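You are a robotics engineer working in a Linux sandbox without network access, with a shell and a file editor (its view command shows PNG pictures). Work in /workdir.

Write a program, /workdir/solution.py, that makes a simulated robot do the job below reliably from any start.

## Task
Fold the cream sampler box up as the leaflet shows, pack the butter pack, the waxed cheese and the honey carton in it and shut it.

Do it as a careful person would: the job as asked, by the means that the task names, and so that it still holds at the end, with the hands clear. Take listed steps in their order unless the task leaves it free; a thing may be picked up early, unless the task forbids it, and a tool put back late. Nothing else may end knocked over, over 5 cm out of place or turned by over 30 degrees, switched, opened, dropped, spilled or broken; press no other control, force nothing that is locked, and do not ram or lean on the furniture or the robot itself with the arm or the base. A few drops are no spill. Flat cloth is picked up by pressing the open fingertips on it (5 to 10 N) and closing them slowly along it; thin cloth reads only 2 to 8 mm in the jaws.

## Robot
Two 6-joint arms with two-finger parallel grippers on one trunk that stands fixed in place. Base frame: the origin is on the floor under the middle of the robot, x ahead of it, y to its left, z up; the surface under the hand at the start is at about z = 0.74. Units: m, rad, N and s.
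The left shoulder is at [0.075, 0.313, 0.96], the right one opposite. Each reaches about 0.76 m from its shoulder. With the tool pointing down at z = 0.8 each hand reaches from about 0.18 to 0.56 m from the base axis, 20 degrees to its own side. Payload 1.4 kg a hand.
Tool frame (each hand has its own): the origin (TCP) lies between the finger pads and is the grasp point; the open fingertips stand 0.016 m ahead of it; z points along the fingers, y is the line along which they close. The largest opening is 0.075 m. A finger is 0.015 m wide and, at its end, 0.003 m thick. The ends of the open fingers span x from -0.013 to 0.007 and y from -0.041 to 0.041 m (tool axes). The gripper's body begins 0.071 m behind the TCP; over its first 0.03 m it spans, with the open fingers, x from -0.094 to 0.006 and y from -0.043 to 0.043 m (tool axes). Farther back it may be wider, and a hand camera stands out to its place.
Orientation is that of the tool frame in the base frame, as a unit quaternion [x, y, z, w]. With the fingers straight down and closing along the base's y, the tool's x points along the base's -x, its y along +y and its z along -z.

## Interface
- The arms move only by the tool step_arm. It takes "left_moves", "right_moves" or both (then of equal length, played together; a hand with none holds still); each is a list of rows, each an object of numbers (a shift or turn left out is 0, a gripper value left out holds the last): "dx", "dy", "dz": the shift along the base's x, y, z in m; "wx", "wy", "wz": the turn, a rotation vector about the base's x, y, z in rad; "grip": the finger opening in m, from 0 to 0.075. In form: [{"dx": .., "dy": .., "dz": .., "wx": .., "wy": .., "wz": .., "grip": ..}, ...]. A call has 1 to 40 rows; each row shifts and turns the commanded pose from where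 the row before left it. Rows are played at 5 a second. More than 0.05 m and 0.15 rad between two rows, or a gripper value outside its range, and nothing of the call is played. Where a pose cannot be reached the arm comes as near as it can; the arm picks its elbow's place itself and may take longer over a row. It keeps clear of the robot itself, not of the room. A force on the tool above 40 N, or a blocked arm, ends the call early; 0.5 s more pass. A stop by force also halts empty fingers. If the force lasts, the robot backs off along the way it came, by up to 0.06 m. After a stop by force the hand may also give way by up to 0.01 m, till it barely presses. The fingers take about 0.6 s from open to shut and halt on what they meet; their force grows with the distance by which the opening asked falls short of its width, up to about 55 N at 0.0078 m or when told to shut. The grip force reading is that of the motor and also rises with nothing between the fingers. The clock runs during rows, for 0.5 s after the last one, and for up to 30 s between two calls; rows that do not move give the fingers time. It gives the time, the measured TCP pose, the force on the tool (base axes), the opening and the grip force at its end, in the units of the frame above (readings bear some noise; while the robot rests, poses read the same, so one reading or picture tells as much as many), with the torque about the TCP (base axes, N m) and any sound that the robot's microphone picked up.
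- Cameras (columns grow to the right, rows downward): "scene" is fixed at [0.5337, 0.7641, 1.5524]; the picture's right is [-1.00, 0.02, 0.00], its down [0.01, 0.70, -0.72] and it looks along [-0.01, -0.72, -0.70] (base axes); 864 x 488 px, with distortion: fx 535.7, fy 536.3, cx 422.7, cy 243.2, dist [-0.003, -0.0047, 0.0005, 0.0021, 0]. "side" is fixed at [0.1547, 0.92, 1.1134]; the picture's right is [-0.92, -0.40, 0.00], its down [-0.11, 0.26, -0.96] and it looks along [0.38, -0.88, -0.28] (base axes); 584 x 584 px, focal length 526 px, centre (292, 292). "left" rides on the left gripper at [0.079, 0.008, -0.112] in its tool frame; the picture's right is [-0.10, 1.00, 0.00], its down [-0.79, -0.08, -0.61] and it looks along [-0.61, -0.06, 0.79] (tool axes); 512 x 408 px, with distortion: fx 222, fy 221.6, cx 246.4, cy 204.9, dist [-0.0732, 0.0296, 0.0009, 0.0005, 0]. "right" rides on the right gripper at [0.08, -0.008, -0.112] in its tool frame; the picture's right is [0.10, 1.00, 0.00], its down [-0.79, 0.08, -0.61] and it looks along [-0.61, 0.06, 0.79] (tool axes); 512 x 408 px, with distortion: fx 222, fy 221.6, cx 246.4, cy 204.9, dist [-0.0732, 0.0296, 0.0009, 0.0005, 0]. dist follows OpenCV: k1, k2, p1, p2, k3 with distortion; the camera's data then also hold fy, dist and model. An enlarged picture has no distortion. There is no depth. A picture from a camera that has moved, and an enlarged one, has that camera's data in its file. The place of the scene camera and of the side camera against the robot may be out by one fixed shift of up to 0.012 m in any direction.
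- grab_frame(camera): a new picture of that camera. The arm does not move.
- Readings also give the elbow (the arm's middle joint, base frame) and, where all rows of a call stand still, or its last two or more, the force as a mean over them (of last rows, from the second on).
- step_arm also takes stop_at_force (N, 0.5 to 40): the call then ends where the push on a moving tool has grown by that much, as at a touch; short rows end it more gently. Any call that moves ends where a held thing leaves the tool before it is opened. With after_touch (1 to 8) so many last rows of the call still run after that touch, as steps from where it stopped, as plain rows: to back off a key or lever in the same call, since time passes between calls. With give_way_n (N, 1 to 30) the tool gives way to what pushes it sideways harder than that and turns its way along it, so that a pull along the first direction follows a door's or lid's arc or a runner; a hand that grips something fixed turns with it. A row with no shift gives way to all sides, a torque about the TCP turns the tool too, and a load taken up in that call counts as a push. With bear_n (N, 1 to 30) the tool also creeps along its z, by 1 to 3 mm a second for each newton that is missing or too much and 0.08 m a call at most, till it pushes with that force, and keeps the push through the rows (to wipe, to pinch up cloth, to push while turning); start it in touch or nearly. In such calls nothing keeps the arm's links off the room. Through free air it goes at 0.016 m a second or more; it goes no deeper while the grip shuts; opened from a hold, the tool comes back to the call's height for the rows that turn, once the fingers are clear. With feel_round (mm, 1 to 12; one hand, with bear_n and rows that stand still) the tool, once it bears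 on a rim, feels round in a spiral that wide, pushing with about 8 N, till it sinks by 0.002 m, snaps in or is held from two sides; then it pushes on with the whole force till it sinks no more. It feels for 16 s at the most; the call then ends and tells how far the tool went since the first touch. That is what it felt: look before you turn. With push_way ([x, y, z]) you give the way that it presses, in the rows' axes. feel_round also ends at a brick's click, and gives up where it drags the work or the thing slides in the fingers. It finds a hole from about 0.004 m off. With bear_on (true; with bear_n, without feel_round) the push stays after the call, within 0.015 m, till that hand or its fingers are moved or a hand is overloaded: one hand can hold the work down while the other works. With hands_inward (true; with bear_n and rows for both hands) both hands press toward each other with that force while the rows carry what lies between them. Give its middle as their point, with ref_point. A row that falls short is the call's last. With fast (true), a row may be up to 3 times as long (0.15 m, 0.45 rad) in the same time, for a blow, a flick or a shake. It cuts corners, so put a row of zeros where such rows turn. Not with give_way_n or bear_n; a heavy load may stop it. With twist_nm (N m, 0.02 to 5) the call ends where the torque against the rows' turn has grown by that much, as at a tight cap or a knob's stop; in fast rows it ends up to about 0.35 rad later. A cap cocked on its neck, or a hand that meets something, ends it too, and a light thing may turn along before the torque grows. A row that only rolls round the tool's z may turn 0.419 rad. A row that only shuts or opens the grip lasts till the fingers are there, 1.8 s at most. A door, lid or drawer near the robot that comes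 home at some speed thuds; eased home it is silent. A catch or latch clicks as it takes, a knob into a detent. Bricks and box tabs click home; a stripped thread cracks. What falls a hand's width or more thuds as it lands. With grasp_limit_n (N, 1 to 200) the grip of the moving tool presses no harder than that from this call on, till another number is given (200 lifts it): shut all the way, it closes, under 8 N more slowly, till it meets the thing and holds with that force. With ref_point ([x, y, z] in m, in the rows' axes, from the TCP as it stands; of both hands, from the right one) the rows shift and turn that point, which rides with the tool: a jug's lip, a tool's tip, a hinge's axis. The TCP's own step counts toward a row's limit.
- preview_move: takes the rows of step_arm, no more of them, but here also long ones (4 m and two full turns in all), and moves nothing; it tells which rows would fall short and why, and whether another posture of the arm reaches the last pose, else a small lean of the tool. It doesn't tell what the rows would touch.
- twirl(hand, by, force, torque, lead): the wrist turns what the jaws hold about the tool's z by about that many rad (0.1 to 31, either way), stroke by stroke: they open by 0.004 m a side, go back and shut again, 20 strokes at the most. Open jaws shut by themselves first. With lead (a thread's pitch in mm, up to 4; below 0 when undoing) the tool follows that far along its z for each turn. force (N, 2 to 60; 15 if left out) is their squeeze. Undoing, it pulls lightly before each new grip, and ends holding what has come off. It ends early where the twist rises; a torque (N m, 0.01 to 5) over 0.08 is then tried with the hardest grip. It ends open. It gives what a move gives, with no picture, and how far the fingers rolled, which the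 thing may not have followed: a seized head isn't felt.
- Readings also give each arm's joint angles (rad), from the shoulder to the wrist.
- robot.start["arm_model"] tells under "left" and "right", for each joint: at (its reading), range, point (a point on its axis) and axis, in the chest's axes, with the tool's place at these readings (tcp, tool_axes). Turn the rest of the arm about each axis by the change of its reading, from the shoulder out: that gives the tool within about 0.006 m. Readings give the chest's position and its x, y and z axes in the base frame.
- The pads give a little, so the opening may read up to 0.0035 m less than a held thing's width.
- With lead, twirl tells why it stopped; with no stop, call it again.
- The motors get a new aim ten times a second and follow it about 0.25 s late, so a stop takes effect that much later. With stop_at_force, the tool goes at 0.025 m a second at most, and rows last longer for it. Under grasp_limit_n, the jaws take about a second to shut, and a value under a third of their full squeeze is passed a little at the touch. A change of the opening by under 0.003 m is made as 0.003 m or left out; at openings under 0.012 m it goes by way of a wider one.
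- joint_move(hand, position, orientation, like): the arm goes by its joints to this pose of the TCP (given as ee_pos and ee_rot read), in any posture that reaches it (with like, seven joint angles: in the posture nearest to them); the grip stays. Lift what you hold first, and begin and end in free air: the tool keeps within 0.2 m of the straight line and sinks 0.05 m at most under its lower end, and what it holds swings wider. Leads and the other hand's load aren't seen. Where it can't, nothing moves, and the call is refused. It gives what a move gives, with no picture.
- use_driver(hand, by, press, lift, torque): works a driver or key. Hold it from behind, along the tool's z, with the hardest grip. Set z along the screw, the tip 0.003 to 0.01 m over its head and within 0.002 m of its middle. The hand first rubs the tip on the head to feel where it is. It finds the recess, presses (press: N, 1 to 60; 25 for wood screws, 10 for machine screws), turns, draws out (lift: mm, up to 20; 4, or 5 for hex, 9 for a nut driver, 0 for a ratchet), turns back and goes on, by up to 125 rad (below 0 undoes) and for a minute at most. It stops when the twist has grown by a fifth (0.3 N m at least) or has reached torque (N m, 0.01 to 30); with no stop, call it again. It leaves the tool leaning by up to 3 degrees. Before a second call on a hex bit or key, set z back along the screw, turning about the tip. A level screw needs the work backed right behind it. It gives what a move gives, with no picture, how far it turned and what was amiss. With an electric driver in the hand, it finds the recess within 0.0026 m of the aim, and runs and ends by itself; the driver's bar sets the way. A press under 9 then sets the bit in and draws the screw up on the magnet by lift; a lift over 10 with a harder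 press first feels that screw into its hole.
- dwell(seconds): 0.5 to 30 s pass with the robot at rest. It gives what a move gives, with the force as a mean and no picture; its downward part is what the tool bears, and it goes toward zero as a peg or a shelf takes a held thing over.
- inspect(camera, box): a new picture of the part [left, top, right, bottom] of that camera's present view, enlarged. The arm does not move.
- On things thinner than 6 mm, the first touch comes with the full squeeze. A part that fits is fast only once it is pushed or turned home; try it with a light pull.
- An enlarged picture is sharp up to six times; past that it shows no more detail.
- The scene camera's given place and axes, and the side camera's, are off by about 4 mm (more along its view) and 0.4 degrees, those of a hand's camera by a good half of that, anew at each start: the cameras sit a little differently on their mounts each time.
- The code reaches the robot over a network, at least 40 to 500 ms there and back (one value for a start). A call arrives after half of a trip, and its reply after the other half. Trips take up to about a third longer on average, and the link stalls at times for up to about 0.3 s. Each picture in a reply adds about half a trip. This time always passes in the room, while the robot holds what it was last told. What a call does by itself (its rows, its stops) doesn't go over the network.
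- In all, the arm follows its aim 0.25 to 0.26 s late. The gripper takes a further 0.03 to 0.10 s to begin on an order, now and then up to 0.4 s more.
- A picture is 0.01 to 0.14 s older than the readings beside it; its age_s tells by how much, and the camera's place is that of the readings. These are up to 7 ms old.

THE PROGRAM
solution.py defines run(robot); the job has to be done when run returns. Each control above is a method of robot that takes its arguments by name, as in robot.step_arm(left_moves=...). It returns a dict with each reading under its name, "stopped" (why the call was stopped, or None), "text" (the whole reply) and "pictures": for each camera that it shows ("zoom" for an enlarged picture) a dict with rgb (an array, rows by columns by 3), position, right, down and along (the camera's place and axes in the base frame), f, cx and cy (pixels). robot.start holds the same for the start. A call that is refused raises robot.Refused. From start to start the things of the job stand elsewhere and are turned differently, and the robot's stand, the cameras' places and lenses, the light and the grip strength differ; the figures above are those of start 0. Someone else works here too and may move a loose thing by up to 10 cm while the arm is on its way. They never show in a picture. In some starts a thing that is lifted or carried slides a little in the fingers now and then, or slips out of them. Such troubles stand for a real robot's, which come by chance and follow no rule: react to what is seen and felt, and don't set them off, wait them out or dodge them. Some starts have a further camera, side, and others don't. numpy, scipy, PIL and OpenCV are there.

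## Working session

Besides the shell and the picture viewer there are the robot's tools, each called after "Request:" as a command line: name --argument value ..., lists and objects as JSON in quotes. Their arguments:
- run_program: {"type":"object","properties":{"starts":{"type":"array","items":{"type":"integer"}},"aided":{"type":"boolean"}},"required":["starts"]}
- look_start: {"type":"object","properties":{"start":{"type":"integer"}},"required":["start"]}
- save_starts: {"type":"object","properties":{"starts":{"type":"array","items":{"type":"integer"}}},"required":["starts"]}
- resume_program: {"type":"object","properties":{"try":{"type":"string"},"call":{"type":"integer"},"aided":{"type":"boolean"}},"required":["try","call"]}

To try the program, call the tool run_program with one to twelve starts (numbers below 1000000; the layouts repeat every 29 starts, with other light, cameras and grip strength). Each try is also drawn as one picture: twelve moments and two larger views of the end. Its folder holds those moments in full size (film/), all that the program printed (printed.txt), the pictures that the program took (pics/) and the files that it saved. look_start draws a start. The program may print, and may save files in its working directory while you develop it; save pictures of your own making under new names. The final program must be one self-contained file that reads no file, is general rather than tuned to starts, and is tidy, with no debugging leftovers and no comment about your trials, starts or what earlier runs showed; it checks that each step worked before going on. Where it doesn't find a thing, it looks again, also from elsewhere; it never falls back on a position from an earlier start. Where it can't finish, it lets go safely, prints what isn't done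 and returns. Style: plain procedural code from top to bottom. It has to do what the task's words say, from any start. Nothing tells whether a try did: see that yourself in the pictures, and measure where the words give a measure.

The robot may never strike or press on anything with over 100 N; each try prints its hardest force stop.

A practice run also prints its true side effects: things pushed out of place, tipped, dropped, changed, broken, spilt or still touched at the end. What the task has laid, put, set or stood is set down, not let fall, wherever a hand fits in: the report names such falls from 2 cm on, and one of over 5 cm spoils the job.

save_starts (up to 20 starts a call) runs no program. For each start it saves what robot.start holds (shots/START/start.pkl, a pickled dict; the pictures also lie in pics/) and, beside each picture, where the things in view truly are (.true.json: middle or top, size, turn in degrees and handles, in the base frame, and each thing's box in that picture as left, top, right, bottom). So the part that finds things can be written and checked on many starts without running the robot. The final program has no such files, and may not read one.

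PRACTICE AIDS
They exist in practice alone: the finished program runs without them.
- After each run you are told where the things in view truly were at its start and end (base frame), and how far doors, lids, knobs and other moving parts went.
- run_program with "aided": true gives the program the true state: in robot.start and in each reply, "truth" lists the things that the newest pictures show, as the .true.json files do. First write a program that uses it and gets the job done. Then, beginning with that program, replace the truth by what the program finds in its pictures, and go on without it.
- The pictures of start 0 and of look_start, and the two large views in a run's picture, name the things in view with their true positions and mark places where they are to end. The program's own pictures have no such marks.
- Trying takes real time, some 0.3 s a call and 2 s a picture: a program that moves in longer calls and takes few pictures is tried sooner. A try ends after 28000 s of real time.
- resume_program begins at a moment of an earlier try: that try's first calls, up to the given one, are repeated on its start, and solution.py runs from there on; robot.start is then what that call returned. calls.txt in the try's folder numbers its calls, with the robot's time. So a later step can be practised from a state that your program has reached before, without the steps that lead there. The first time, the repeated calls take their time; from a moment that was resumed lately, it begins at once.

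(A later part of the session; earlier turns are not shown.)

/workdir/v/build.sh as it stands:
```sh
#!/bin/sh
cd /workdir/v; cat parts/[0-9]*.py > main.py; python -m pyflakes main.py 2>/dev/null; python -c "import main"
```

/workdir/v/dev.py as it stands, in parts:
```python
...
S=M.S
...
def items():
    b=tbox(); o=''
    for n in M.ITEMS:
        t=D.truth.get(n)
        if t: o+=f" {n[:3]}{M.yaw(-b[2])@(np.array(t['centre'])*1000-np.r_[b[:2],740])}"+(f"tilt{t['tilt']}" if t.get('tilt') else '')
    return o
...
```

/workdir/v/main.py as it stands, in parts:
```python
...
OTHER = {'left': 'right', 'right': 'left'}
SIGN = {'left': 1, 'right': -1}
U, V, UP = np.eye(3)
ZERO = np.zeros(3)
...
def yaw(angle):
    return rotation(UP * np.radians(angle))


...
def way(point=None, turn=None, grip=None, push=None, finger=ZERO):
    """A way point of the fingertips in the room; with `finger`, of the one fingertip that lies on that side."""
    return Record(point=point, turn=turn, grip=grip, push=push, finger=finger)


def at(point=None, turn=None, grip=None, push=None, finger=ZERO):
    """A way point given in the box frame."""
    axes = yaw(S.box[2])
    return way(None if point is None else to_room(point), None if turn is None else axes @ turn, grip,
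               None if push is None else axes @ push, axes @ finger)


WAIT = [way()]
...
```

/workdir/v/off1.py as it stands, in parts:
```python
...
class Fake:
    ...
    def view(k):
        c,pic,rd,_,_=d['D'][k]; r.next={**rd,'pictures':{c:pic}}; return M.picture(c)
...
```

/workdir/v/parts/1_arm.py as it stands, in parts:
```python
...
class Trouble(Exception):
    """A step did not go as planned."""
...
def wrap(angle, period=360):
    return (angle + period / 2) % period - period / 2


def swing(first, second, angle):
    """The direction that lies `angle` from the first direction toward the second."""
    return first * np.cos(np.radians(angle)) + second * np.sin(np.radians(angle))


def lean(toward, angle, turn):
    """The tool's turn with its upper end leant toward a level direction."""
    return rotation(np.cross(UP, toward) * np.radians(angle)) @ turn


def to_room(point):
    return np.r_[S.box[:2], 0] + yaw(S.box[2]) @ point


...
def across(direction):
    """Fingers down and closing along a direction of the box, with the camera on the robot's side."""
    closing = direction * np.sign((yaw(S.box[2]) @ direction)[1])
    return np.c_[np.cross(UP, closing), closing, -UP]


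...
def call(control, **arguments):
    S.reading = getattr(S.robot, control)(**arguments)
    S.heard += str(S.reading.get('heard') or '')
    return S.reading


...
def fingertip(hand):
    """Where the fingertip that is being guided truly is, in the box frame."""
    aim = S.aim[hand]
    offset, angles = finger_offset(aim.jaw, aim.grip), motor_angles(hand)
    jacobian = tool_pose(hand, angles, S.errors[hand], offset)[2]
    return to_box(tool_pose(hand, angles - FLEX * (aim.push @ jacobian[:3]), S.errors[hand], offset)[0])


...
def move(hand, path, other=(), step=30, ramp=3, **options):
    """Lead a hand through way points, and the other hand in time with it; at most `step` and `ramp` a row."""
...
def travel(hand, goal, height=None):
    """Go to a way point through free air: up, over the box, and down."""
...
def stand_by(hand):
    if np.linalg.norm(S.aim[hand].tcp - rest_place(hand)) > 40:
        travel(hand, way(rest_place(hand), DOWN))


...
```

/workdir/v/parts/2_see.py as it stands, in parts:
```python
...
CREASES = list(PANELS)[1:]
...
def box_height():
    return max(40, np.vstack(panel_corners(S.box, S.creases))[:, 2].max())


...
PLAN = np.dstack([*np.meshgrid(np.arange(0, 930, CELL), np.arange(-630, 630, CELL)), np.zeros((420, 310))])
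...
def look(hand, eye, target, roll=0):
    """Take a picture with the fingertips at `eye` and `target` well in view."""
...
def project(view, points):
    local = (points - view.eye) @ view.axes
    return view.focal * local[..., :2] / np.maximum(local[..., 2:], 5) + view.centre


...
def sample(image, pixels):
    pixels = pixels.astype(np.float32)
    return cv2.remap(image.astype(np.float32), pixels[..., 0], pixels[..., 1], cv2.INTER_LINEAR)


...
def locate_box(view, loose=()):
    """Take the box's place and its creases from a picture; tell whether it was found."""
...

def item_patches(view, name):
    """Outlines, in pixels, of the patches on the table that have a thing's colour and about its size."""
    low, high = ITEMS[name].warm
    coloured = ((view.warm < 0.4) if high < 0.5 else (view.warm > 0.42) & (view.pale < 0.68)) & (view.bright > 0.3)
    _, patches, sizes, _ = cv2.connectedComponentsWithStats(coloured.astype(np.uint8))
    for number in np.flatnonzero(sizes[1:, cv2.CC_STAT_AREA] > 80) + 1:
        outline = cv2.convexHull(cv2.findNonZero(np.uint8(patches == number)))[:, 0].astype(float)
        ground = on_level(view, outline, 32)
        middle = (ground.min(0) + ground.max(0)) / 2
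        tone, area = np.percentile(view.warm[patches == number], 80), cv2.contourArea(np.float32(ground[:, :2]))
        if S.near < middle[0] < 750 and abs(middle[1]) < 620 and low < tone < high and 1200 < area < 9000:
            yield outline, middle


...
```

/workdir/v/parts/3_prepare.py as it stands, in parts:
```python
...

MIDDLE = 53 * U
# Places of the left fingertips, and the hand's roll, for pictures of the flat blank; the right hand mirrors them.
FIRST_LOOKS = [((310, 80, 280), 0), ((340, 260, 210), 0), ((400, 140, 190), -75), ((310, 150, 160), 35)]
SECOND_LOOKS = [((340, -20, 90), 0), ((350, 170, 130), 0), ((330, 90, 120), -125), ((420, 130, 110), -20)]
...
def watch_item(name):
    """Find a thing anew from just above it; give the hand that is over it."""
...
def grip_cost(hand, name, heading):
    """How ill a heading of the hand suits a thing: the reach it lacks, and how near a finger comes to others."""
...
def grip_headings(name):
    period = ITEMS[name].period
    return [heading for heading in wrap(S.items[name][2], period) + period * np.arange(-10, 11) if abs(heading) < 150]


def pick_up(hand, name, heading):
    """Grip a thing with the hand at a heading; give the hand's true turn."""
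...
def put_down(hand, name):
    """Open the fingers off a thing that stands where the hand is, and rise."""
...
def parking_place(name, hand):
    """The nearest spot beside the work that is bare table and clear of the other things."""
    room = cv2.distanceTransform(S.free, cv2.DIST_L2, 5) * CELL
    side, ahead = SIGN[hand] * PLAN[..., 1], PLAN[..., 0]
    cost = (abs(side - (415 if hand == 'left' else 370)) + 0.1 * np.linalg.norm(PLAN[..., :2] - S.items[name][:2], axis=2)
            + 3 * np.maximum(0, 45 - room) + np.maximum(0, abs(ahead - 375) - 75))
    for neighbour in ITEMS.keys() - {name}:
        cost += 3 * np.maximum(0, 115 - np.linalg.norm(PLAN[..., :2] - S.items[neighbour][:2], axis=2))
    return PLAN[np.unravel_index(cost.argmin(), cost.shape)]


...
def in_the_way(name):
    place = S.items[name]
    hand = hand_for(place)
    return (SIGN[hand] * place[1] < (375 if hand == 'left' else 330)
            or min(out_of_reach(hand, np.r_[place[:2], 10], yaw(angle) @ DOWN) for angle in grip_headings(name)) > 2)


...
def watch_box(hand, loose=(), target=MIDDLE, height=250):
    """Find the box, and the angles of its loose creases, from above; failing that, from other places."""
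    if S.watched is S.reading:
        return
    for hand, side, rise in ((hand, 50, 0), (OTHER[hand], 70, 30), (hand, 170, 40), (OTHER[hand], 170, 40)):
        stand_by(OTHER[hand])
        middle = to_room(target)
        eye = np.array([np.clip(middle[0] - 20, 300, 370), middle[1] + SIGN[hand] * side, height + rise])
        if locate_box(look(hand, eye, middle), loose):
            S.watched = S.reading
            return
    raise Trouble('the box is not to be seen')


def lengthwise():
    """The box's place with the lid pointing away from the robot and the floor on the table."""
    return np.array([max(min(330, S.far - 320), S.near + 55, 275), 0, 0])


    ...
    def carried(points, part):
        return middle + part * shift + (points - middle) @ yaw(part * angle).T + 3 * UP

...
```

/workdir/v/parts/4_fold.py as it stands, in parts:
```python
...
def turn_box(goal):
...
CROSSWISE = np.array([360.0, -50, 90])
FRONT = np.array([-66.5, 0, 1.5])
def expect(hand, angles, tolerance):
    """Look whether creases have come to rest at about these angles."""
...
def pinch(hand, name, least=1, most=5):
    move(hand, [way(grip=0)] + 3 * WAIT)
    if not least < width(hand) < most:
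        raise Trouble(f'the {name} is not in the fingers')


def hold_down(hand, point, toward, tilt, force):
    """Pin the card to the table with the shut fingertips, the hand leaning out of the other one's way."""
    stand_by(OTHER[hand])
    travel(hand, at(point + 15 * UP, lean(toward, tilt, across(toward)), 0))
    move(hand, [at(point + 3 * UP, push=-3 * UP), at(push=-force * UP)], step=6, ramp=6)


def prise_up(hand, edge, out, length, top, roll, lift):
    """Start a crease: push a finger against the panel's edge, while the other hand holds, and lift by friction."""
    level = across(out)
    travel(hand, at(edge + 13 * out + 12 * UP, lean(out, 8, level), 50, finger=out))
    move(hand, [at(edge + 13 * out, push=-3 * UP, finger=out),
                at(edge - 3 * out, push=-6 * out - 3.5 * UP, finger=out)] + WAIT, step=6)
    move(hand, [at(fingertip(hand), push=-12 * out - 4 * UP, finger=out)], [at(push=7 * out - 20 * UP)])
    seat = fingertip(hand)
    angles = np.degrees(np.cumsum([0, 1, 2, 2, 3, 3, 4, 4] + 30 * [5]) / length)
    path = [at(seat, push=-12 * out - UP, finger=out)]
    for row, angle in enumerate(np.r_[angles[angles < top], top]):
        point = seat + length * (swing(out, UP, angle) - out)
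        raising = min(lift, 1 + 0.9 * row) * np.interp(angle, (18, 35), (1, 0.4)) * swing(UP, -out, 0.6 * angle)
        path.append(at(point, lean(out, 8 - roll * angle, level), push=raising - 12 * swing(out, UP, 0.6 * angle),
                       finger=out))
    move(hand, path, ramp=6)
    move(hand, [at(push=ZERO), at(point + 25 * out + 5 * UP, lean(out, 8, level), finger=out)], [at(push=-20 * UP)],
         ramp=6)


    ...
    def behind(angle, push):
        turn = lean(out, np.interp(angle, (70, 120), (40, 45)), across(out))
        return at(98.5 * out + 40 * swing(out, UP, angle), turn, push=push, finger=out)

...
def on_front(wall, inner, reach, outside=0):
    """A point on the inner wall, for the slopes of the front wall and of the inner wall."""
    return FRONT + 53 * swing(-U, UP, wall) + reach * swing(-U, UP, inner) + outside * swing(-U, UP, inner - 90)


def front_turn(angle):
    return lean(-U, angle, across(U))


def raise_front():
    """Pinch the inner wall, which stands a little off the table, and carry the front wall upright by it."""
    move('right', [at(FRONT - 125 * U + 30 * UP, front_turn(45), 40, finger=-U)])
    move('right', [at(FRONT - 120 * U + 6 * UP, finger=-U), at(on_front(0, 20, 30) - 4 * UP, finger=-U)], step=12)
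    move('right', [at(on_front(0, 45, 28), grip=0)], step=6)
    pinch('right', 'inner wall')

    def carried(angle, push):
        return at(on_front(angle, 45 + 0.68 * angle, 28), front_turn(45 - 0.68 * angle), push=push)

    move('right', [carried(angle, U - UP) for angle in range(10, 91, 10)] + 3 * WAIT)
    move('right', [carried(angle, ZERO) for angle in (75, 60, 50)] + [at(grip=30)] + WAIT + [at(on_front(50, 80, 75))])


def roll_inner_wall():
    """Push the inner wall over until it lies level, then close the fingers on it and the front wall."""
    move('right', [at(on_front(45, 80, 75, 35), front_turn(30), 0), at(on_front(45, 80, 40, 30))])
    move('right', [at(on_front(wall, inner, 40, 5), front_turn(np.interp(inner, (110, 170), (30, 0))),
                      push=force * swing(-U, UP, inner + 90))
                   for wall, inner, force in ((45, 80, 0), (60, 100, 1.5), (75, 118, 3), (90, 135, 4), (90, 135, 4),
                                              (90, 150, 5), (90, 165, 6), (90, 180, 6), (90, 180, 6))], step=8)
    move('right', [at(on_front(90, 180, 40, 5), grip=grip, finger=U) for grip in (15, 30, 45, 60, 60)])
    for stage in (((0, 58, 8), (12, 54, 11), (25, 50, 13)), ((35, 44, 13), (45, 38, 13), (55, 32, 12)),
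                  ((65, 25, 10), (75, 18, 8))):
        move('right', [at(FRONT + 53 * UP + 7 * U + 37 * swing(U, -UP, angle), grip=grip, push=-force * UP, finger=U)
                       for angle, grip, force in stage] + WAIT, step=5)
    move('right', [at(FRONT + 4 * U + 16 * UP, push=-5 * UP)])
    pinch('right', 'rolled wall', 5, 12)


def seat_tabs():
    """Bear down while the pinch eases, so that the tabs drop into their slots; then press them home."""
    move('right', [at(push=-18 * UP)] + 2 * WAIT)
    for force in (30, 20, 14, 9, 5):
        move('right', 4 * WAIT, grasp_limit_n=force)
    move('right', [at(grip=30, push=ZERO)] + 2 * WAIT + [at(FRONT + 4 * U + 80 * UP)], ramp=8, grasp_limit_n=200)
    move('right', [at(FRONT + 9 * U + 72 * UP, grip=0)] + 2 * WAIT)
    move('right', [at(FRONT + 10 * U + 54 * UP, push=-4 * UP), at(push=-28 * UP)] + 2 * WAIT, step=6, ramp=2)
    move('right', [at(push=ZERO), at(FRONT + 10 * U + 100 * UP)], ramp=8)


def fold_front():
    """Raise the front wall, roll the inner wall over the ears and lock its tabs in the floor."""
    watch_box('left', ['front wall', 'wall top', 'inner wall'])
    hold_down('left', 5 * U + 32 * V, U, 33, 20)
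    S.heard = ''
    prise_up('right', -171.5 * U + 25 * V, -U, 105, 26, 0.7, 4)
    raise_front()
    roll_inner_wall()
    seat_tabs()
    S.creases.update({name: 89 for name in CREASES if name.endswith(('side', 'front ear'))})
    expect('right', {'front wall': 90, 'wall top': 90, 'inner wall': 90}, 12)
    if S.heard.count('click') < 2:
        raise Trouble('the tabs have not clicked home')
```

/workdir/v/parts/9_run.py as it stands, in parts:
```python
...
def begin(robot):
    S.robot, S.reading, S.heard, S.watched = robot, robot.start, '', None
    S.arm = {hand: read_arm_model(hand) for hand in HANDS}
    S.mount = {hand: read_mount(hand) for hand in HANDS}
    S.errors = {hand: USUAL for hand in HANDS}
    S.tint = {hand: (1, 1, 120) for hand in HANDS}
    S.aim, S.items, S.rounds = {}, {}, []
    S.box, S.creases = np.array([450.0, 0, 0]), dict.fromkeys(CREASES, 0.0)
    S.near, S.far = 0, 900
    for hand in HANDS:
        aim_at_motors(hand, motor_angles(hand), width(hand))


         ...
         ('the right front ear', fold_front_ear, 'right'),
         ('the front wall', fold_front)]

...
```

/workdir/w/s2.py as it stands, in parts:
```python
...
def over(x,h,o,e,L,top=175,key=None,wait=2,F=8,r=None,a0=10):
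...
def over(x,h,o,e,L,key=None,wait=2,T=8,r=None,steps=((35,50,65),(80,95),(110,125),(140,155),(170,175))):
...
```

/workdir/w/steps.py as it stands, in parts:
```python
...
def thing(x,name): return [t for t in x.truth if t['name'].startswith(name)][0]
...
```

```bash
cd /workdir; python v/sh.py; python v/sh.py - t 309 350 | grep -v "watch_box" | cut -c1-200
```

```text
# 075_start1
  312 box l ok 0.96/329 [360.3 -51.8 449. ] err [-2.  -1.4 -0.8] fw=3/1 wt=-3/0 iw=2/0
  332 * roll_inner_wall:1123 stopped stopped in row 1 (right hand): the held thing left the tool; the commanded pose is now the measured one
  343 * seat_tabs:1134 heard click, click
  348 box r ok 0.94/346 [360.8 -52.8 449.1] err [-1.6  0.6 -0.7] fw=90/89 wt=119/90 iw=74/89
  348 !! fold_front: the wall top stands at 119 degrees
  355 box l ok 0.93/325 [360.3 -54.4 448.9] err [-2. -1. -1.] fw=89/89 wt=102/90 iw=74/89
  361 * prise_up:1005 right hand out of reach, approached as far as the arm can row 12 (row 12: the arm would meet the other arm; short by 0.003 m and 0.035 rad)
  361 !! fold_front: row 12 (row 12: the arm would meet the other arm; short by 0.003 m and 0.035 rad)
  363 * let_go:326 stopped stopped in row 4 (left hand): the force on the tool passed its limit at 40 N (the readings are from after the stop); the commanded pose is now the measured one
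  372 box l ok 0.94/328 [363.7 -49.2 450.5] err [-1.6 -0.7 -0.3] fw=90/89 wt=91/89 iw=74/90
  378 * prise_up:1005 right hand out of reach, approached as far as the arm can row 12 (row 12: the arm would meet the other arm; short by 0.004 m and 0.035 rad)
  378 !! fold_front: row 12 (row 12: the arm would meet the other arm; short by 0.004 m and 0.035 rad)
  379 * let_go:321 stopped stopped in row 2 (left hand): the force on the tool passed its limit at 40 N (the readings are from after the stop); the commanded pose is now the measured one
  388 box l ok 0.95/314 [364.5 -40.9 451.6] err [-1.9 -1.4 -0.2] fw=90/89 wt=84/88 iw=74/91
  394 * prise_up:1005 right hand out of reach, approached as far as the arm can row 12 (row 12: the arm would meet the other arm; short by 0.003 m and 0.035 rad)
  394 !! fold_front: row 12 (row 12: the arm would meet the other arm; short by 0.003 m and 0.035 rad)
  396 * let_go:326 stopped stopped in row 6 (left hand): the force on the tool passed its limit at 40 N (the readings are from after the stop); the commanded pose is now the measured one
== 11 the front wall FAILED n=402 t=881 cpu=3 [367. -30.  94.] Rs=89 Lbe=95 Rbe=95 Rfe=90 Ls=89 fw=89 wt=86 iw=93 Lfe=90 
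# 075_start1
309 stand_by:302 R[-289.4 65.9 230.4] e[-1.3 1.2 -0.4] F[0.4 -0.9 0.5] w0.0 box [-0.2 -1.4] 1
313 hold_down:986 L[4.8 28.7 17.4] e[0.2 3.3 -2.4] F[0.5 -1. 1.1] w0.0 box [1.4 -2.] 1
314 hold_down:987 L[7.9 30.8 4.4] e[-2.9 1.2 -1.4] F[1.8 0.1 22.2] w0.0 box [0.4 -2.] 1
315 prise_up:993 R[-184.2 22.9 14.9] e[-0.3 2.1 -2.9] F[-0.4 1.1 2.3] w50.4 box [0.4 -2.] 1
316 prise_up:994 R[-168.9 24.7 -2.4] e[0.4 0.3 2.4] F[-7.7 0.7 0.3] w51.0 box [0.4 -2.] 1 fw=-0
317 prise_up:996 R[-168.6 25.4 -2.5] e[-0.3 -0.7 0.1] F[-12.7 3.7 3.] w51.5 L[8.1 31.9 3.6] e[-3.1 0.1 -0.6] F[8.2 0.4 23.2] w0.0 box [1.4 -2.] 1
318 prise_up:1005 R[-129.7 26.7 51.3] e[-28.3 -1.2 -7.7] F[-6.3 2.7 7.2] w50.9 box [1.4 -2.] 1 wt=62 iw=18
319 prise_up:1006 R[-182.4 24.6 48.2] e[-0.6 0.9 0.3] F[0. -0.2 0.1] w50.4 L[8.2 30.3 4.5] e[-3.2 1.7 -1.5] F[2.5 -0.5 22.3] w0.0 box [1.4 -2.] 1 wt=28 iw=4
320 raise_front:1099 R[-190.2 -1.2 32.4] e[-1.3 1.2 -0.9] F[0.7 0.9 -0.2] w40.4 box [1.4 -2.] 1
321 raise_front:1100 R[-148.3 0.1 6.4] e[0.7 -0.1 1.3] F[-1.6 -1.2 -1.5] w40.4 box [1.4 -2.] 1
322 raise_front:1101 R[-136.8 -0.1 22.] e[-2.5 0.1 -0.7] F[2.1 2.4 -0.9] w2.2 box [1.4 -2.] 1 fw=5 wt=34 iw=6
323 pinch:978 R[-136.7 -0.3 22.1] e[-2.6 0.3 -0.8] F[2.1 1.3 -1.3] w2.2 box [1.4 -2.] 1
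324 raise_front:1107 R[-66.9 1.3 76.] e[8.2 -1.3 5.4] F[-4.6 2.8 -2.8] w2.2 box [0.4 -2.] 1 Rfe=86 Ls=75 fw=77 wt=28 iw=3 Lfe=86
325 raise_front:1108 R[-113.9 0.5 113.9] e[0.3 -0.5 2.1] F[0.5 2.9 -1.4] w30.1 box [0.4 -2.] 1 Rfe=80 fw=38 Lfe=80
326 roll_inner_wall:1113 R[-141.2 -2.1 75.8] e[0.7 2.1 -2.7] F[-0.4 0.5 1.1] w0.0 box [0.4 -2.] 1
327 roll_inner_wall:1114 R[-19.5 -1.1 63.1] e[-7. 1.1 -3.6] F[0.3 1.2 5.2] w0.0 box [0.4 -2.] 1 Rs=82 Rfe=105 Ls=80 fw=91 wt=60 iw=17 Lfe=110
328 roll_inner_wall:1118 R[-19.1 -1.8 58.7] e[-7.4 1.8 0.8] F[2.8 -1.1 4.6] w59.9 box [0.4 -2.] 1 Ls=83 wt=62 iw=23 Lfe=108
329 roll_inner_wall:1121 R[-26.3 -2.1 26.2] e[0.3 2.1 12.6] F[0.9 -0.8 5.4] w50.2 box [0.4 -2.] 1 Rs=90 Rfe=90 Ls=90 fw=88 wt=98 iw=32 Lfe=90
330 roll_inner_wall:1121 R[-35.5 -1.6 11.1] e[-2.8 1.6 13.1] F[2.6 -1.2 3.4] w32.2 box [0.4 -2.] 1 iw=54
331 roll_inner_wall:1121 R[-50.2 -0.4 10.6] e[0.3 0.4 8.1] F[0.1 -5. 2.] w10.3 box [0.4 -2.] 1 Rs=88 Ls=88 fw=90 wt=69 iw=110
333 roll_inner_wall:1123 R[-61. 0.4 9.] e[-1.5 -0.4 8.5] F[-0.1 2.4 -0.8] w17.2 box [-1.6 -2.] 1 wt=75 iw=96
334 pinch:978 R[-63.6 0.1 9.] e[1.1 -0.1 8.5] F[0.5 1.5 -0.1] w8.4 box [-1.6 -2.] 1 wt=70 iw=110
335 seat_tabs:1129 R[-63. -1.5 9.3] e[0.5 1.5 8.2] F[1.2 -1.7 13.3] w8.4 box [-1.6 -2.] 1
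336 seat_tabs:1131 R[-63.1 -1.5 9.3] e[0.6 1.5 8.2] F[1.5 -0.6 12.3] w8.6 box [-1.6 -2.] 1
337 seat_tabs:1131 R[-63. -1.5 9.3] e[0.5 1.5 8.2] F[0.7 -1.5 12.9] w8.8 box [-1.6 -2.] 1
338 seat_tabs:1131 R[-63.1 -1.5 9.2] e[0.6 1.5 8.3] F[1.1 -0.3 11.8] w8.9 box [-1.6 -2.] 1
339 seat_tabs:1131 R[-63.1 -1.5 9.] e[0.6 1.5 8.5] F[0.5 -0.4 10.2] w9.1 box [-1.6 -2.] 1 wt=73 iw=108
340 seat_tabs:1131 R[-63.1 -1.5 7.] e[0.6 1.5 10.5] F[0.7 0.2 9.5] w9.4 box [-1.6 -2.] 1 wt=77 iw=103
341 seat_tabs:1132 R[-65.7 -0.3 78.6] e[3.2 0.3 2.9] F[0.2 0.2 -1.9] w30.4 box [-1.6 -2.] 1
342 seat_tabs:1133 R[-59.9 -2.4 76.7] e[2.4 2.4 -3.2] F[-1.4 0.5 0.2] w0.0 box [-1.6 -2.] 1
343 seat_tabs:1134 R[-58.9 -2.8 52.2] e[2.4 2.8 3.3] F[0.1 -0.9 25.3] w0.0 box [-1.6 -2.] 1 wt=90 iw=89
344 seat_tabs:1135 R[-59.9 -1.3 98.7] e[3.4 1.3 2.8] F[0.7 0.4 -0.2] w0.0 box [-1.6 -2.] 1
345 stand_by:302 L[395.6 79.8 222.9] e[-5.1 -2.4 7.1] F[-0. 1.2 -1.6] w0.0 box [-1.6 -2.] 1
349 let_go:321 R[-0.1 18.1 249.5] e[3.8 1.4 0.5] F[-1.6 1.9 -1.] w0.0 box [-0.6 -1.6] 1
350 let_go:321 L[397. 79.3 223.] e[-5.3 -2.2 7.] F[0.2 -1. -0.3] w0.0 box [-0.6 -1.6] 1
```

```bash
cd /workdir
python - <<'E'
p='/workdir/v/parts/4_fold.py'; s=open(p).read()
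s=s.replace("""    move(hand, [at(fingertip(hand), push=-12 * out""","""    if abs((fingertip(hand) - edge) @ out) > 14:
        raise Trouble('the finger has not found the edge')
    move(hand, [at(fingertip(hand), push=-12 * out""")
a=s.index("def roll_inner_wall")
s=s[:a]+'''def roll_inner_wall():
    """Push the inner wall over until it lies level, and open the fingers astride the front wall."""
    travel('right', at(on_front(45, 80, 75, 35), front_turn(30), 0))
    move('right', [at(on_front(45, 80, 40, 30))])
    move('right', [at(on_front(wall, inner, 40, 5), front_turn(np.interp(inner, (110, 170), (30, 0))),
                      push=force * swing(-U, UP, inner + 90))
                   for wall, inner, force in ((45, 80, 0), (60, 100, 1.5), (75, 118, 3), (90, 135, 4), (90, 135, 4),
                                              (90, 150, 5), (90, 165, 6), (90, 180, 6), (90, 180, 6))], step=8)
    S.creases.update({'front wall': 50, 'wall top': 50, 'inner wall': 50})
    move('right', [at(on_front(90, 180, 40, 5), grip=grip, finger=U) for grip in (15, 30, 45, 60, 60)])
    press_inner_wall((0, 58, 8), (12, 54, 11), (25, 50, 13))


def regain_inner_wall():
    """Push a rolled wall that has sprung back upright with one finger, and bring the other down on the inner wall."""
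    travel('right', at(on_front(25, 25, -10, 4), front_turn(35), 56, finger=-U))
    move('right', [at(on_front(angle, angle, -10, 2), push=angle / 25 * swing(UP, U, angle), finger=-U)
                   for angle in range(40, 91, 10)], step=8)
    move('right', [at(on_front(90, 90, -12, 2), front_turn(0), 48, 3 * U - 10 * UP, -U)] + WAIT)


def press_inner_wall(*stages):
    move('right', [at(FRONT + 53 * UP + 7 * U + 37 * swing(U, -UP, angle), grip=grip, push=-force * UP, finger=U)
                   for angle, grip, force in stages] + WAIT, step=5)


def seat_tabs():
    """Shut the fingers on both walls, then bear down while the pinch eases, so that the tabs drop into their slots."""
    press_inner_wall((35, 44, 13), (45, 38, 13), (55, 32, 12))
    press_inner_wall((65, 25, 10), (75, 18, 8))
    move('right', [at(FRONT + 4 * U + 16 * UP, grip=0, push=-5 * UP)])
    pinch('right', 'rolled wall', 5, 12)
    move('right', [at(push=-18 * UP)] + 2 * WAIT)
    for force in (30, 20, 14, 9, 5, 3):
        move('right', 4 * WAIT, grasp_limit_n=force)
    move('right', [at(grip=30, push=ZERO)] + 2 * WAIT + [at(FRONT + 4 * U + 100 * UP)], ramp=8, grasp_limit_n=200)


def click_tabs():
    travel('right', at(FRONT + 10 * U + 72 * UP, front_turn(0), 0))
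    move('right', 2 * WAIT + [at(FRONT + 11 * U + 54 * UP, push=-4 * UP), at(push=-28 * UP)] + 2 * WAIT, step=6, ramp=2)
    move('right', [at(push=ZERO), at(FRONT + 10 * U + 100 * UP)], ramp=8)


def fold_front():
    """Raise the front wall, roll the inner wall over the ears and lock its tabs in the floor."""
    rolled = S.creases['inner wall'] > 30
    watch_box('left', ['front wall'] if rolled else ['front wall', 'wall top'])
    hold_down('left', 5 * U + 32 * V, U, 33, 20)
    if S.creases['front wall'] + S.creases['wall top'] < 20:
        prise_up('right', -171.5 * U + 25 * V, -U, 105, 26, 0.7, 4)
    if S.creases['front wall'] < 22:
        raise_front()
    if S.creases['front wall'] < 78:
        regain_inner_wall() if rolled else roll_inner_wall()
        seat_tabs()
    click_tabs()
    S.creases.update({name: 89 for name in CREASES if name.endswith(('side', 'front ear', 'top', 'inner wall'))})
    expect('right', {'front wall': 89}, 10)
    if S.heard.count('click') < 2:
        raise Trouble('the tabs have not clicked home')


'''
s=s.replace("""    move('right', [at(FRONT - 125 * U + 30 * UP, front_turn(45), 40, finger=-U)])
""","""    travel('right', at(FRONT - 125 * U + 30 * UP, front_turn(45), 40, finger=-U))
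""")
s=s.replace("""    move('right', [carried(angle, U - UP)""","""    S.creases.update({'front wall': 37, 'wall top': 30})
    move('right', [carried(angle, U - UP)""")
open(p,'w').write(s)
E
cat > v/parts/5_lid.py <<'E'
# ---------------------------------------------------------------- folding the lid

BACK = np.array([66.5, 0, 1.5])
GRIP_ON_FRONT = np.array([-63.0, 0, 35])


def on_lid(wall, lid, reach, outside=0):
    """A point on the lid, for the angles of the back wall and of the lid."""
    return (BACK + 51.3 * swing(U, UP, wall) + reach * swing(U, UP, wall + lid)
            + outside * swing(U, UP, wall + lid - 90))


def lid_turn(angle):
    return lean(U, angle, across(U))


def grip_front_wall():
    stand_by('left')
    travel('right', at(GRIP_ON_FRONT + 40 * UP, lid_turn(0), 36))
    move('right', [at(GRIP_ON_FRONT)], step=15)
    pinch('right', 'front wall', 5, 13)


def raise_back():
    """Lift the box to get a finger under the lid, and raise back wall and lid, which then stay off the table."""
    watch_box('right', ['back wall'])
    if S.creases['back wall'] + S.creases['lid'] > 9:
        return
    grip_front_wall()
    travel('left', at(305 * U + 60 * UP, lid_turn(48), 0))
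    move('right', [at(GRIP_ON_FRONT + 14 * UP, lid_turn(-7), push=UP)] + WAIT)
    move('left', [at(302 * U + 8 * UP), at(260 * U + 8 * UP)], step=15)

    def under(angle):
        return at(on_lid(angle, 0, 142), lid_turn(np.interp(angle, (10, 60), (50, 60))), push=swing(UP, -U, angle))

    move('left', [under(5), under(10)], [at(GRIP_ON_FRONT, lid_turn(0), push=ZERO), at(push=-6 * UP)])
    move('left', [under(angle) for angle in range(15, 61, 5)] + 3 * WAIT)
    move('left', [under(angle) for angle in range(60, 11, -8)] + [at(312 * U + 40 * UP, push=ZERO)], [at(push=ZERO)])
    move('right', [at(grip=36)] + 2 * WAIT + [at(GRIP_ON_FRONT + 60 * UP)])
    expect('left', {'back wall': 16}, 8)


def fold_rim(hand, name, hinge, out, held, tilt, stroke, rest):
    """Slip a finger under a wing or the flap, pin the lid to the table with the other hand, and sweep it over."""
    other, level = OTHER[hand], across(out)
    stand_by(other)
    travel(hand, at(hinge + 70 * out + 9 * UP, lean(out, 45, level), 0))
    move(hand, [at(hinge + 28 * out + 7 * UP)], step=15)

    def over_lid(angle, push=ZERO):
        return at(on_lid(angle, 0, held[0] - 117.8) + held[1] * V + 1.5 * UP, lean(-out, tilt, level), 0, push)

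    travel(other, over_lid(45))
    move(other, [over_lid(angle) for angle in (35, 25, 15, 8)] + [over_lid(0, -3 * UP), at(push=-20 * UP)], step=9, ramp=6)
    S.creases[name] = rest
    move(hand, [at(hinge + reach * out + height * UP, push=inward * -out + upward * UP)
                for reach, height, inward, upward in stroke], step=8, ramp=6)
    move(other, [at(push=ZERO)] + [over_lid(angle) for angle in (10, 20, 30, 40, 50)], ramp=8)


# For each way point: how far out from the crease and how high the finger is, and how hard it pushes in and up.
FLAP_STROKE = [(26, 20, 2, 5.2), (16, 30, 4.5, 3.6), (-2, 33, 6.5, 1), (-2, 33, 6.5, 1), (15, 35, 0, 0), (50, 50, 0, 0)]
WING_STROKE = ([(26, 20, 1.8, 4.8), (16, 30, 4.2, 3.3), (0, 33, 6, 1), (-20, 28, 6, 0), (-20, 28, 6, 0),
                (-28, 16, 3.6, -4.2)] + 10 * [(-30, 5, 2, -12)]
               + [(-26, 18, 0, 0), (-10, 32, 0, 0), (15, 38, 0, 0), (50, 65, 0, 0)])


def fold_flap():
    """Fold the flap only a little past square: it must stay springy to hold the lid shut."""
    watch_box('left', ['flap'])
    if S.creases['flap'] < 35:
        fold_rim('left', 'flap', 240 * U, U, (170, 0), 25, FLAP_STROKE, 52)
        expect('right', {'flap': 55}, 20)


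def fold_wing(hand):
    """Fold a wing flat on the lid, so that it rests just past square."""
    name, out = hand + ' wing', SIGN[hand] * V
    watch_box(hand, [name])
    if S.creases[name] < 80:
        fold_rim(hand, name, 190 * U + 97.3 * out, out, (172, -35 * SIGN[hand]), 15, WING_STROKE, 97)
        expect(OTHER[hand], {name: 97}, 17)


# ---------------------------------------------------------------- packing

# For each thing: where across the box it is let down, and where it is then slid to.
SLOTS = {'butter pack': (0, 0), 'waxed cheese': (60, 54), 'honey carton': (-60, -53)}


def seen_in_slot(view, name):
    """Whether a thing's colour shows where it belongs in the box."""
    top = to_room(np.array([3, SLOTS[name][1], 35])) + np.array([radius * swing(U, V, angle) for radius in (14, 18, 22, 25)
                                                                  for angle in range(0, 360, 10)])
    return sample(coloured(view, name), project(view, top[None])).mean() > 0.3


def pack(name):
    """Set a thing into its place in the box."""
    watch_box('left')
    hand = watch_item(name)
    heading = min(grip_headings(name), key=lambda angle: grip_cost(hand, name, angle))
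    final = wrap(S.box[2] - 90) - (SIGN[hand] * 90 if name == 'butter pack' else 0)
    start, clear = np.r_[S.items[name][:2], 10], box_height() + 22
    turn = yaw(final - heading) @ pick_up(hand, name, heading)
    above, end = (to_room(np.array([3, across_box, 14])) for across_box in SLOTS[name])
    move(hand, [way(start + 15 * UP), way(np.r_[start[:2], clear]), way(np.r_[above[:2], clear], turn),
                way(above + 48 * UP)] + WAIT, step=25)
    move(hand, [way(above), way(end), way(end - UP, push=-UP)] + WAIT, step=7)
    put_down(hand, name)
    if not seen_in_slot(watch_box(hand, target=ZERO), name):
        raise Trouble(f'the {name} is not in its place')


# ---------------------------------------------------------------- shutting

def behind_lid(wall, lid, reach, force):
    return at(on_lid(wall, lid, reach, 3), lid_turn(55), push=force * swing(UP, -U, wall + lid))


def astride_flap(lid, flap, reach, inward=0, down=0):
    """Open fingers, the front one on the flap at `reach` from its crease and the other one behind the lid."""
    point = on_lid(90, lid, 122.2) + reach * swing(UP, -U, lid + flap) + 1.5 * swing(U, UP, lid + flap)
    gap = 66.5 - (point[2] - 54.3) * np.tan(np.radians(min(lid, 89))) - point[0]
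    return at(point + inward * U, lid_turn(0), np.clip(gap, 40, 70) if lid < 80 else 70, inward * U - down * UP, -U)


def stand_lid_up():
    """Hold the box by its front wall, and raise the back wall and the lid from behind."""
    grip_front_wall()
    travel('left', at(295 * U + 60 * UP, lid_turn(55), 0))
    move('left', [at(280 * U + 20 * UP), at(200 * U + 16 * UP)], [at(push=-5 * UP)])
    S.creases.update({'back wall': 45, 'lid': 10})
    move('left', [behind_lid(*place) for place in ((20, 0, 90, 1), (35, 0, 80, 1), (50, 0, 70, 1), (65, 0, 70, 1.5),
                                                   (80, 0, 70, 1.5), (90, 10, 70, 2), (90, 25, 70, 3))] + WAIT,
         [at(push=2 * U - 5 * UP)], step=15)
    move('left', [behind_lid(85, 22, 70, 1)], [at(push=ZERO)])
    move('right', [at(grip=28)] + 2 * WAIT + [at(GRIP_ON_FRONT + 40 * UP), at(-105 * U + 130 * UP),
                                              at(-95 * U + 215 * UP), at(20 * U + 208 * UP, grip=40)])


def tuck_flap():
    """Bear the lid down by its flap and, with the left hand set behind the box, push the flap in past the front wall."""
    move('right', [astride_flap(*place) for place in ((19, 52, 28), (28, 60, 28, 0, 1.5), (38, 62, 28, 0.2, 1.7),
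                                                      (47, 64, 28, 0.3, 1.7))] + WAIT, step=10)
    move('left', [at(125 * U + 120 * UP, push=ZERO), at(150 * U + 30 * UP, lid_turn(38), 70, finger=U),
                  at(138 * U + 10 * UP, finger=U)], step=20)
    move('left', [at(122 * U + 6 * UP, finger=U), at(122 * U, push=-3 * UP, finger=U), at(push=-15 * UP)], step=7)
    for stage in (((54, 78, 27, 1.5, 2.3), (60, 92, 27, 2.8, 3)), ((65, 106, 25, 3.8, 3),), ((70, 108, 23, 4.3, 3.5),),
                  ((76, 104, 18, 4.3, 4),), ((82, 98, 10, 2.5, 5),), ((90, 90, 0, 0, 8), (90, 90, 0, 0, 14))):
        move('right', [astride_flap(*place) for place in stage] + WAIT, step=8, ramp=1.5)
    move('right', [at(push=ZERO), at(-35 * U + 125 * UP)], step=20, ramp=8)


def press_lid():
    move('right', [at(-35 * U + 120 * UP, lid_turn(-10), 0)] + 2 * WAIT + [at(-35 * U + 85 * UP)])
    move('right', [at(-40 * U + 55 * UP, push=-4 * UP), at(push=-6 * UP)] + 2 * WAIT, step=8)
    move('right', [at(push=ZERO), at(-60 * U + 130 * UP), at(-140 * U + 220 * UP)], step=20)
    move('left', [at(135 * U, finger=U), at(push=ZERO), at(160 * U + 30 * UP, finger=U), at(280 * U + 200 * UP)], ramp=8)


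def shut():
    """Shut the lid with its flap inside the front wall, and see that it stays shut."""
    watch_box('right', ['back wall', 'lid'])
    stand_lid_up()
    tuck_flap()
    press_lid()
    call('dwell', seconds=5)
    expect('left', {'back wall': 90, 'lid': 90}, 10)


E
python - <<'E'
p='/workdir/v/parts/9_run.py'; s=open(p).read()
s=s.replace("""         ('the front wall', fold_front)]""","""         ('the front wall', fold_front),
         ('the back wall', raise_back),
         ('the flap', fold_flap),
         ('turning the box back', lambda: turn_box(lengthwise())),
         ('the left wing', fold_wing, 'left'),
         ('the right wing', fold_wing, 'right'),
         ('turning the box for packing', turn_box, CROSSWISE),
         *((f'packing the {name}', pack, name) for name in SLOTS),
         ('shutting the box', shut)]""")
s=s.replace("S.robot, S.reading, S.heard, S.watched = robot, robot.start, '', None","S.robot, S.reading, S.heard = robot, robot.start, ''\n    S.watched, S.carrying = None, False")
open(p,'w').write(s)
p='/workdir/v/parts/3_prepare.py'; s=open(p).read()
s=s.replace("""        if locate_box(look(hand, eye, middle), loose):
            S.watched = S.reading
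            return
""","""        view = look(hand, eye, middle)
        if locate_box(view, loose):
            S.watched = S.reading
            return view
""")
s=s.replace("""    cost = (abs(side - (415 if hand == 'left' else 370)) + 0.1 * np.linalg.norm(PLAN[..., :2] - S.items[name][:2], axis=2)
            + 3 * np.maximum(0, 45 - room) + np.maximum(0, abs(ahead - 375) - 75))
""","""    cost = (np.maximum(side - ASIDE[hand] - 30, 4 * (ASIDE[hand] + 30 - side)) + 4 * np.maximum(0, 45 - room)
            + 0.1 * np.linalg.norm(PLAN[..., :2] - S.items[name][:2], axis=2) + np.maximum(0, abs(ahead - 385) - 95))
""").replace("(375 if hand == 'left' else 330)","ASIDE[hand]").replace("MIDDLE = 53 * U\n","MIDDLE = 53 * U\nASIDE = {'left': 390, 'right': 335}\n")
open(p,'w').write(s)
p='/workdir/v/parts/2_see.py'; s=open(p).read()
s=s.replace('''def item_patches(view, name):''','''def coloured(view, name):
    """The pixels that are as red, or as yellow, as a thing."""
    return (view.warm < 0.4 if name == 'waxed cheese' else (view.warm > 0.42) & (view.pale < 0.68)) & (view.bright > 0.3)


def item_patches(view, name):''').replace("""    coloured = ((view.warm < 0.4) if high < 0.5 else (view.warm > 0.42) & (view.pale < 0.68)) & (view.bright > 0.3)
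""","").replace("WithStats(coloured.astype","WithStats(coloured(view, name).astype")
open(p,'w').write(s)
E
sh v/build.sh; ls runs/075*/ck*; cat > solution.py <<'E'
import sys; sys.path.insert(0,'/workdir/v')
import dev
def run(robot): dev.run(robot,resume=('074_start1',308),first=11)
E
```

```text
runs/075_start1/ck_402.pkl
```

Request:
resume_program --try "074_start1" --call 308 --aided true

```text
start 1: the program ran to its end; ended at 858 s after 81 calls; force stops 0; side effects: none; picture: runs/076_start1/film.png
truly, at the start (base frame, m): cream sampler box middle [0.407, 0.057, 0.741], turned 109.0 degrees; butter pack middle [0.435, 0.307, 0.756], turned -62.0 degrees; cream sampler box inside top [0.406, 0.056, 0.743], turned 109.0 degrees; waxed cheese middle [0.262, 0.276, 0.756], turned 175.0 degrees; honey carton middle [0.245, -0.26, 0.756], turned -163.0 degrees; cream sampler box lid middle [0.238, -0.002, 0.741], turned to -0.0 degrees (shut 90.0, open 0.0); cream sampler box back wall middle [0.32, 0.026, 0.741], turned to -0.0 degrees (shut 90.0, open 0.0); cream sampler box left lid wing middle [0.274, -0.113, 0.741], turned to 0.0 degrees (shut 90.0, open 0.0); cream sampler box right side middle [0.365, 0.177, 0.741], turned to 0.0 degrees (shut 90.0, open 0.0); cream sampler box left back ear middle [0.363, -0.093, 0.741], turned to 0.0 degrees (shut 90.0, open 0.0); cream sampler box right back ear middle [0.279, 0.146, 0.741], turned to 0.0 degrees (shut 90.0, open 0.0); cream sampler box lid flap middle [0.16, -0.03, 0.741], turned to 0.0 degrees (shut 90.0, open 0.0); cream sampler box right lid wing middle [0.197, 0.106, 0.741], turned to 0.0 degrees (shut 90.0, open 0.0); cream sampler box right front ear middle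 [0.452, 0.207, 0.741], turned to -0.0 degrees (shut 90.0, open 0.0); cream sampler box left side middle [0.449, -0.063, 0.741], turned to 0.0 degrees (shut 90.0, open 0.0); cream sampler box front wall middle [0.494, 0.087, 0.741], turned to -0.0 degrees (shut 90.0, open 0.0)
truly, at the end (base frame, m): cream sampler box middle [0.361, -0.048, 0.741], turned 0.0 degrees; butter pack middle [0.432, 0.418, 0.756], turned 1.0 degrees; cream sampler box inside top [0.361, -0.047, 0.743], turned 0.0 degrees; waxed cheese middle [0.3, 0.418, 0.756], turned -180.0 degrees; honey carton middle [0.306, -0.365, 0.756], turned -178.0 degrees; cream sampler box lid flap middle [0.362, 0.214, 0.742], turned to 0.3 degrees (shut 90.0, open 0.0); cream sampler box inner wall middle [0.361, -0.198, 0.742], turned to -0.6 degrees (shut 90.0, open 0.0); cream sampler box wall top middle [0.361, -0.169, 0.742], turned to -0.6 degrees (shut 90.0, open 0.0); cream sampler box left front ear middle [0.282, -0.116, 0.773], turned to 79.9 degrees (shut 90.0, open 0.0); cream sampler box left lid wing middle [0.246, 0.134, 0.742], turned to 0.3 degrees (shut 90.0, open 0.0); cream sampler box front wall middle [0.361, -0.141, 0.742], turned to 0.6 degrees (shut 90.0, open 0.0); cream sampler box lid middle [0.362, 0.131, 0.742], turned to -0.1 degrees (shut 90.0, open 0.0); cream sampler box right front ear middle [0.44, -0.117, 0.773], turned to 80.2 degrees (shut 90.0, open 0.0); cream sampler box left side middle [0.254, -0.048, 0.766], turned to 76.5 degrees (shut 90.0, open 0.0); cream sampler box right lid wing middle [0.478, 0.134, 0.742], turned to 0.3 degrees (shut 90.0, open 0.0); cream sampler box left back ear middle [0.282, 0.013, 0.773], turned to 95.2 degrees (shut 90.0, open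 0.0)
truly, parts that move: cream sampler box lid turns from 90 (shut) to 0 (open) degrees: -0 at the start, -0.1 to 0.3 on the way, -0.1 at the end; cream sampler box back wall turns from 90 (shut) to 0 (open) degrees: -0 at the start, -0.4 to 0.1 on the way, 0.1 at the end; cream sampler box left lid wing turns from 90 (shut) to 0 (open) degrees: 0 at the start, 0 to 0.3 on the way, 0.3 at the end; cream sampler box right side turns from 90 (shut) to 0 (open) degrees: 0 at the start, 0 to 77.3 on the way, 76.4 at the end; cream sampler box left back ear turns from 90 (shut) to 0 (open) degrees: 0 at the start, 0 to 95.3 on the way, 95.2 at the end; cream sampler box right back ear turns from 90 (shut) to 0 (open) degrees: 0 at the start, 0 to 98.6 on the way, 95.8 at the end; cream sampler box lid flap turns from 90 (shut) to 0 (open) degrees: 0 at the start, 0 to 0.4 on the way, 0.3 at the end; cream sampler box right lid wing turns from 90 (shut) to 0 (open) degrees: 0 at the start, 0 to 0.3 on the way, 0.3 at the end
```

```bash
cd /workdir; python v/sh.py
```

```text
# 076_start1
  312 box l ok 0.96/328 [360.4 -51.7 449. ] err [-1.9 -1.2 -0.8] fw=3/1 wt=-1/0
  323 !! fold_front: the inner wall is not in the fingers
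  332 box l ok 0.96/322 [360.9 -52.1 449.1] err [-1.4 -0.6 -0.7] fw=3/1 wt=-3/-1
  343 !! fold_front: the inner wall is not in the fingers
  352 box l ok 0.97/325 [360.8 -52.9 449.1] err [-1.6 -0.5 -0.7] fw=3/1 wt=-3/-1
  363 !! fold_front: the inner wall is not in the fingers
  372 box l ok 0.95/324 [361.1 -53.1 449.1] err [-1.3 -0.6 -0.7] fw=3/1 wt=-2/-1
  383 !! fold_front: the inner wall is not in the fingers
== 11 the front wall FAILED n=389 t=858 cpu=2 [361. -48.  90.] Rs=76 Lbe=95 Rbe=96 Rfe=80 Ls=76 Lfe=80 
```

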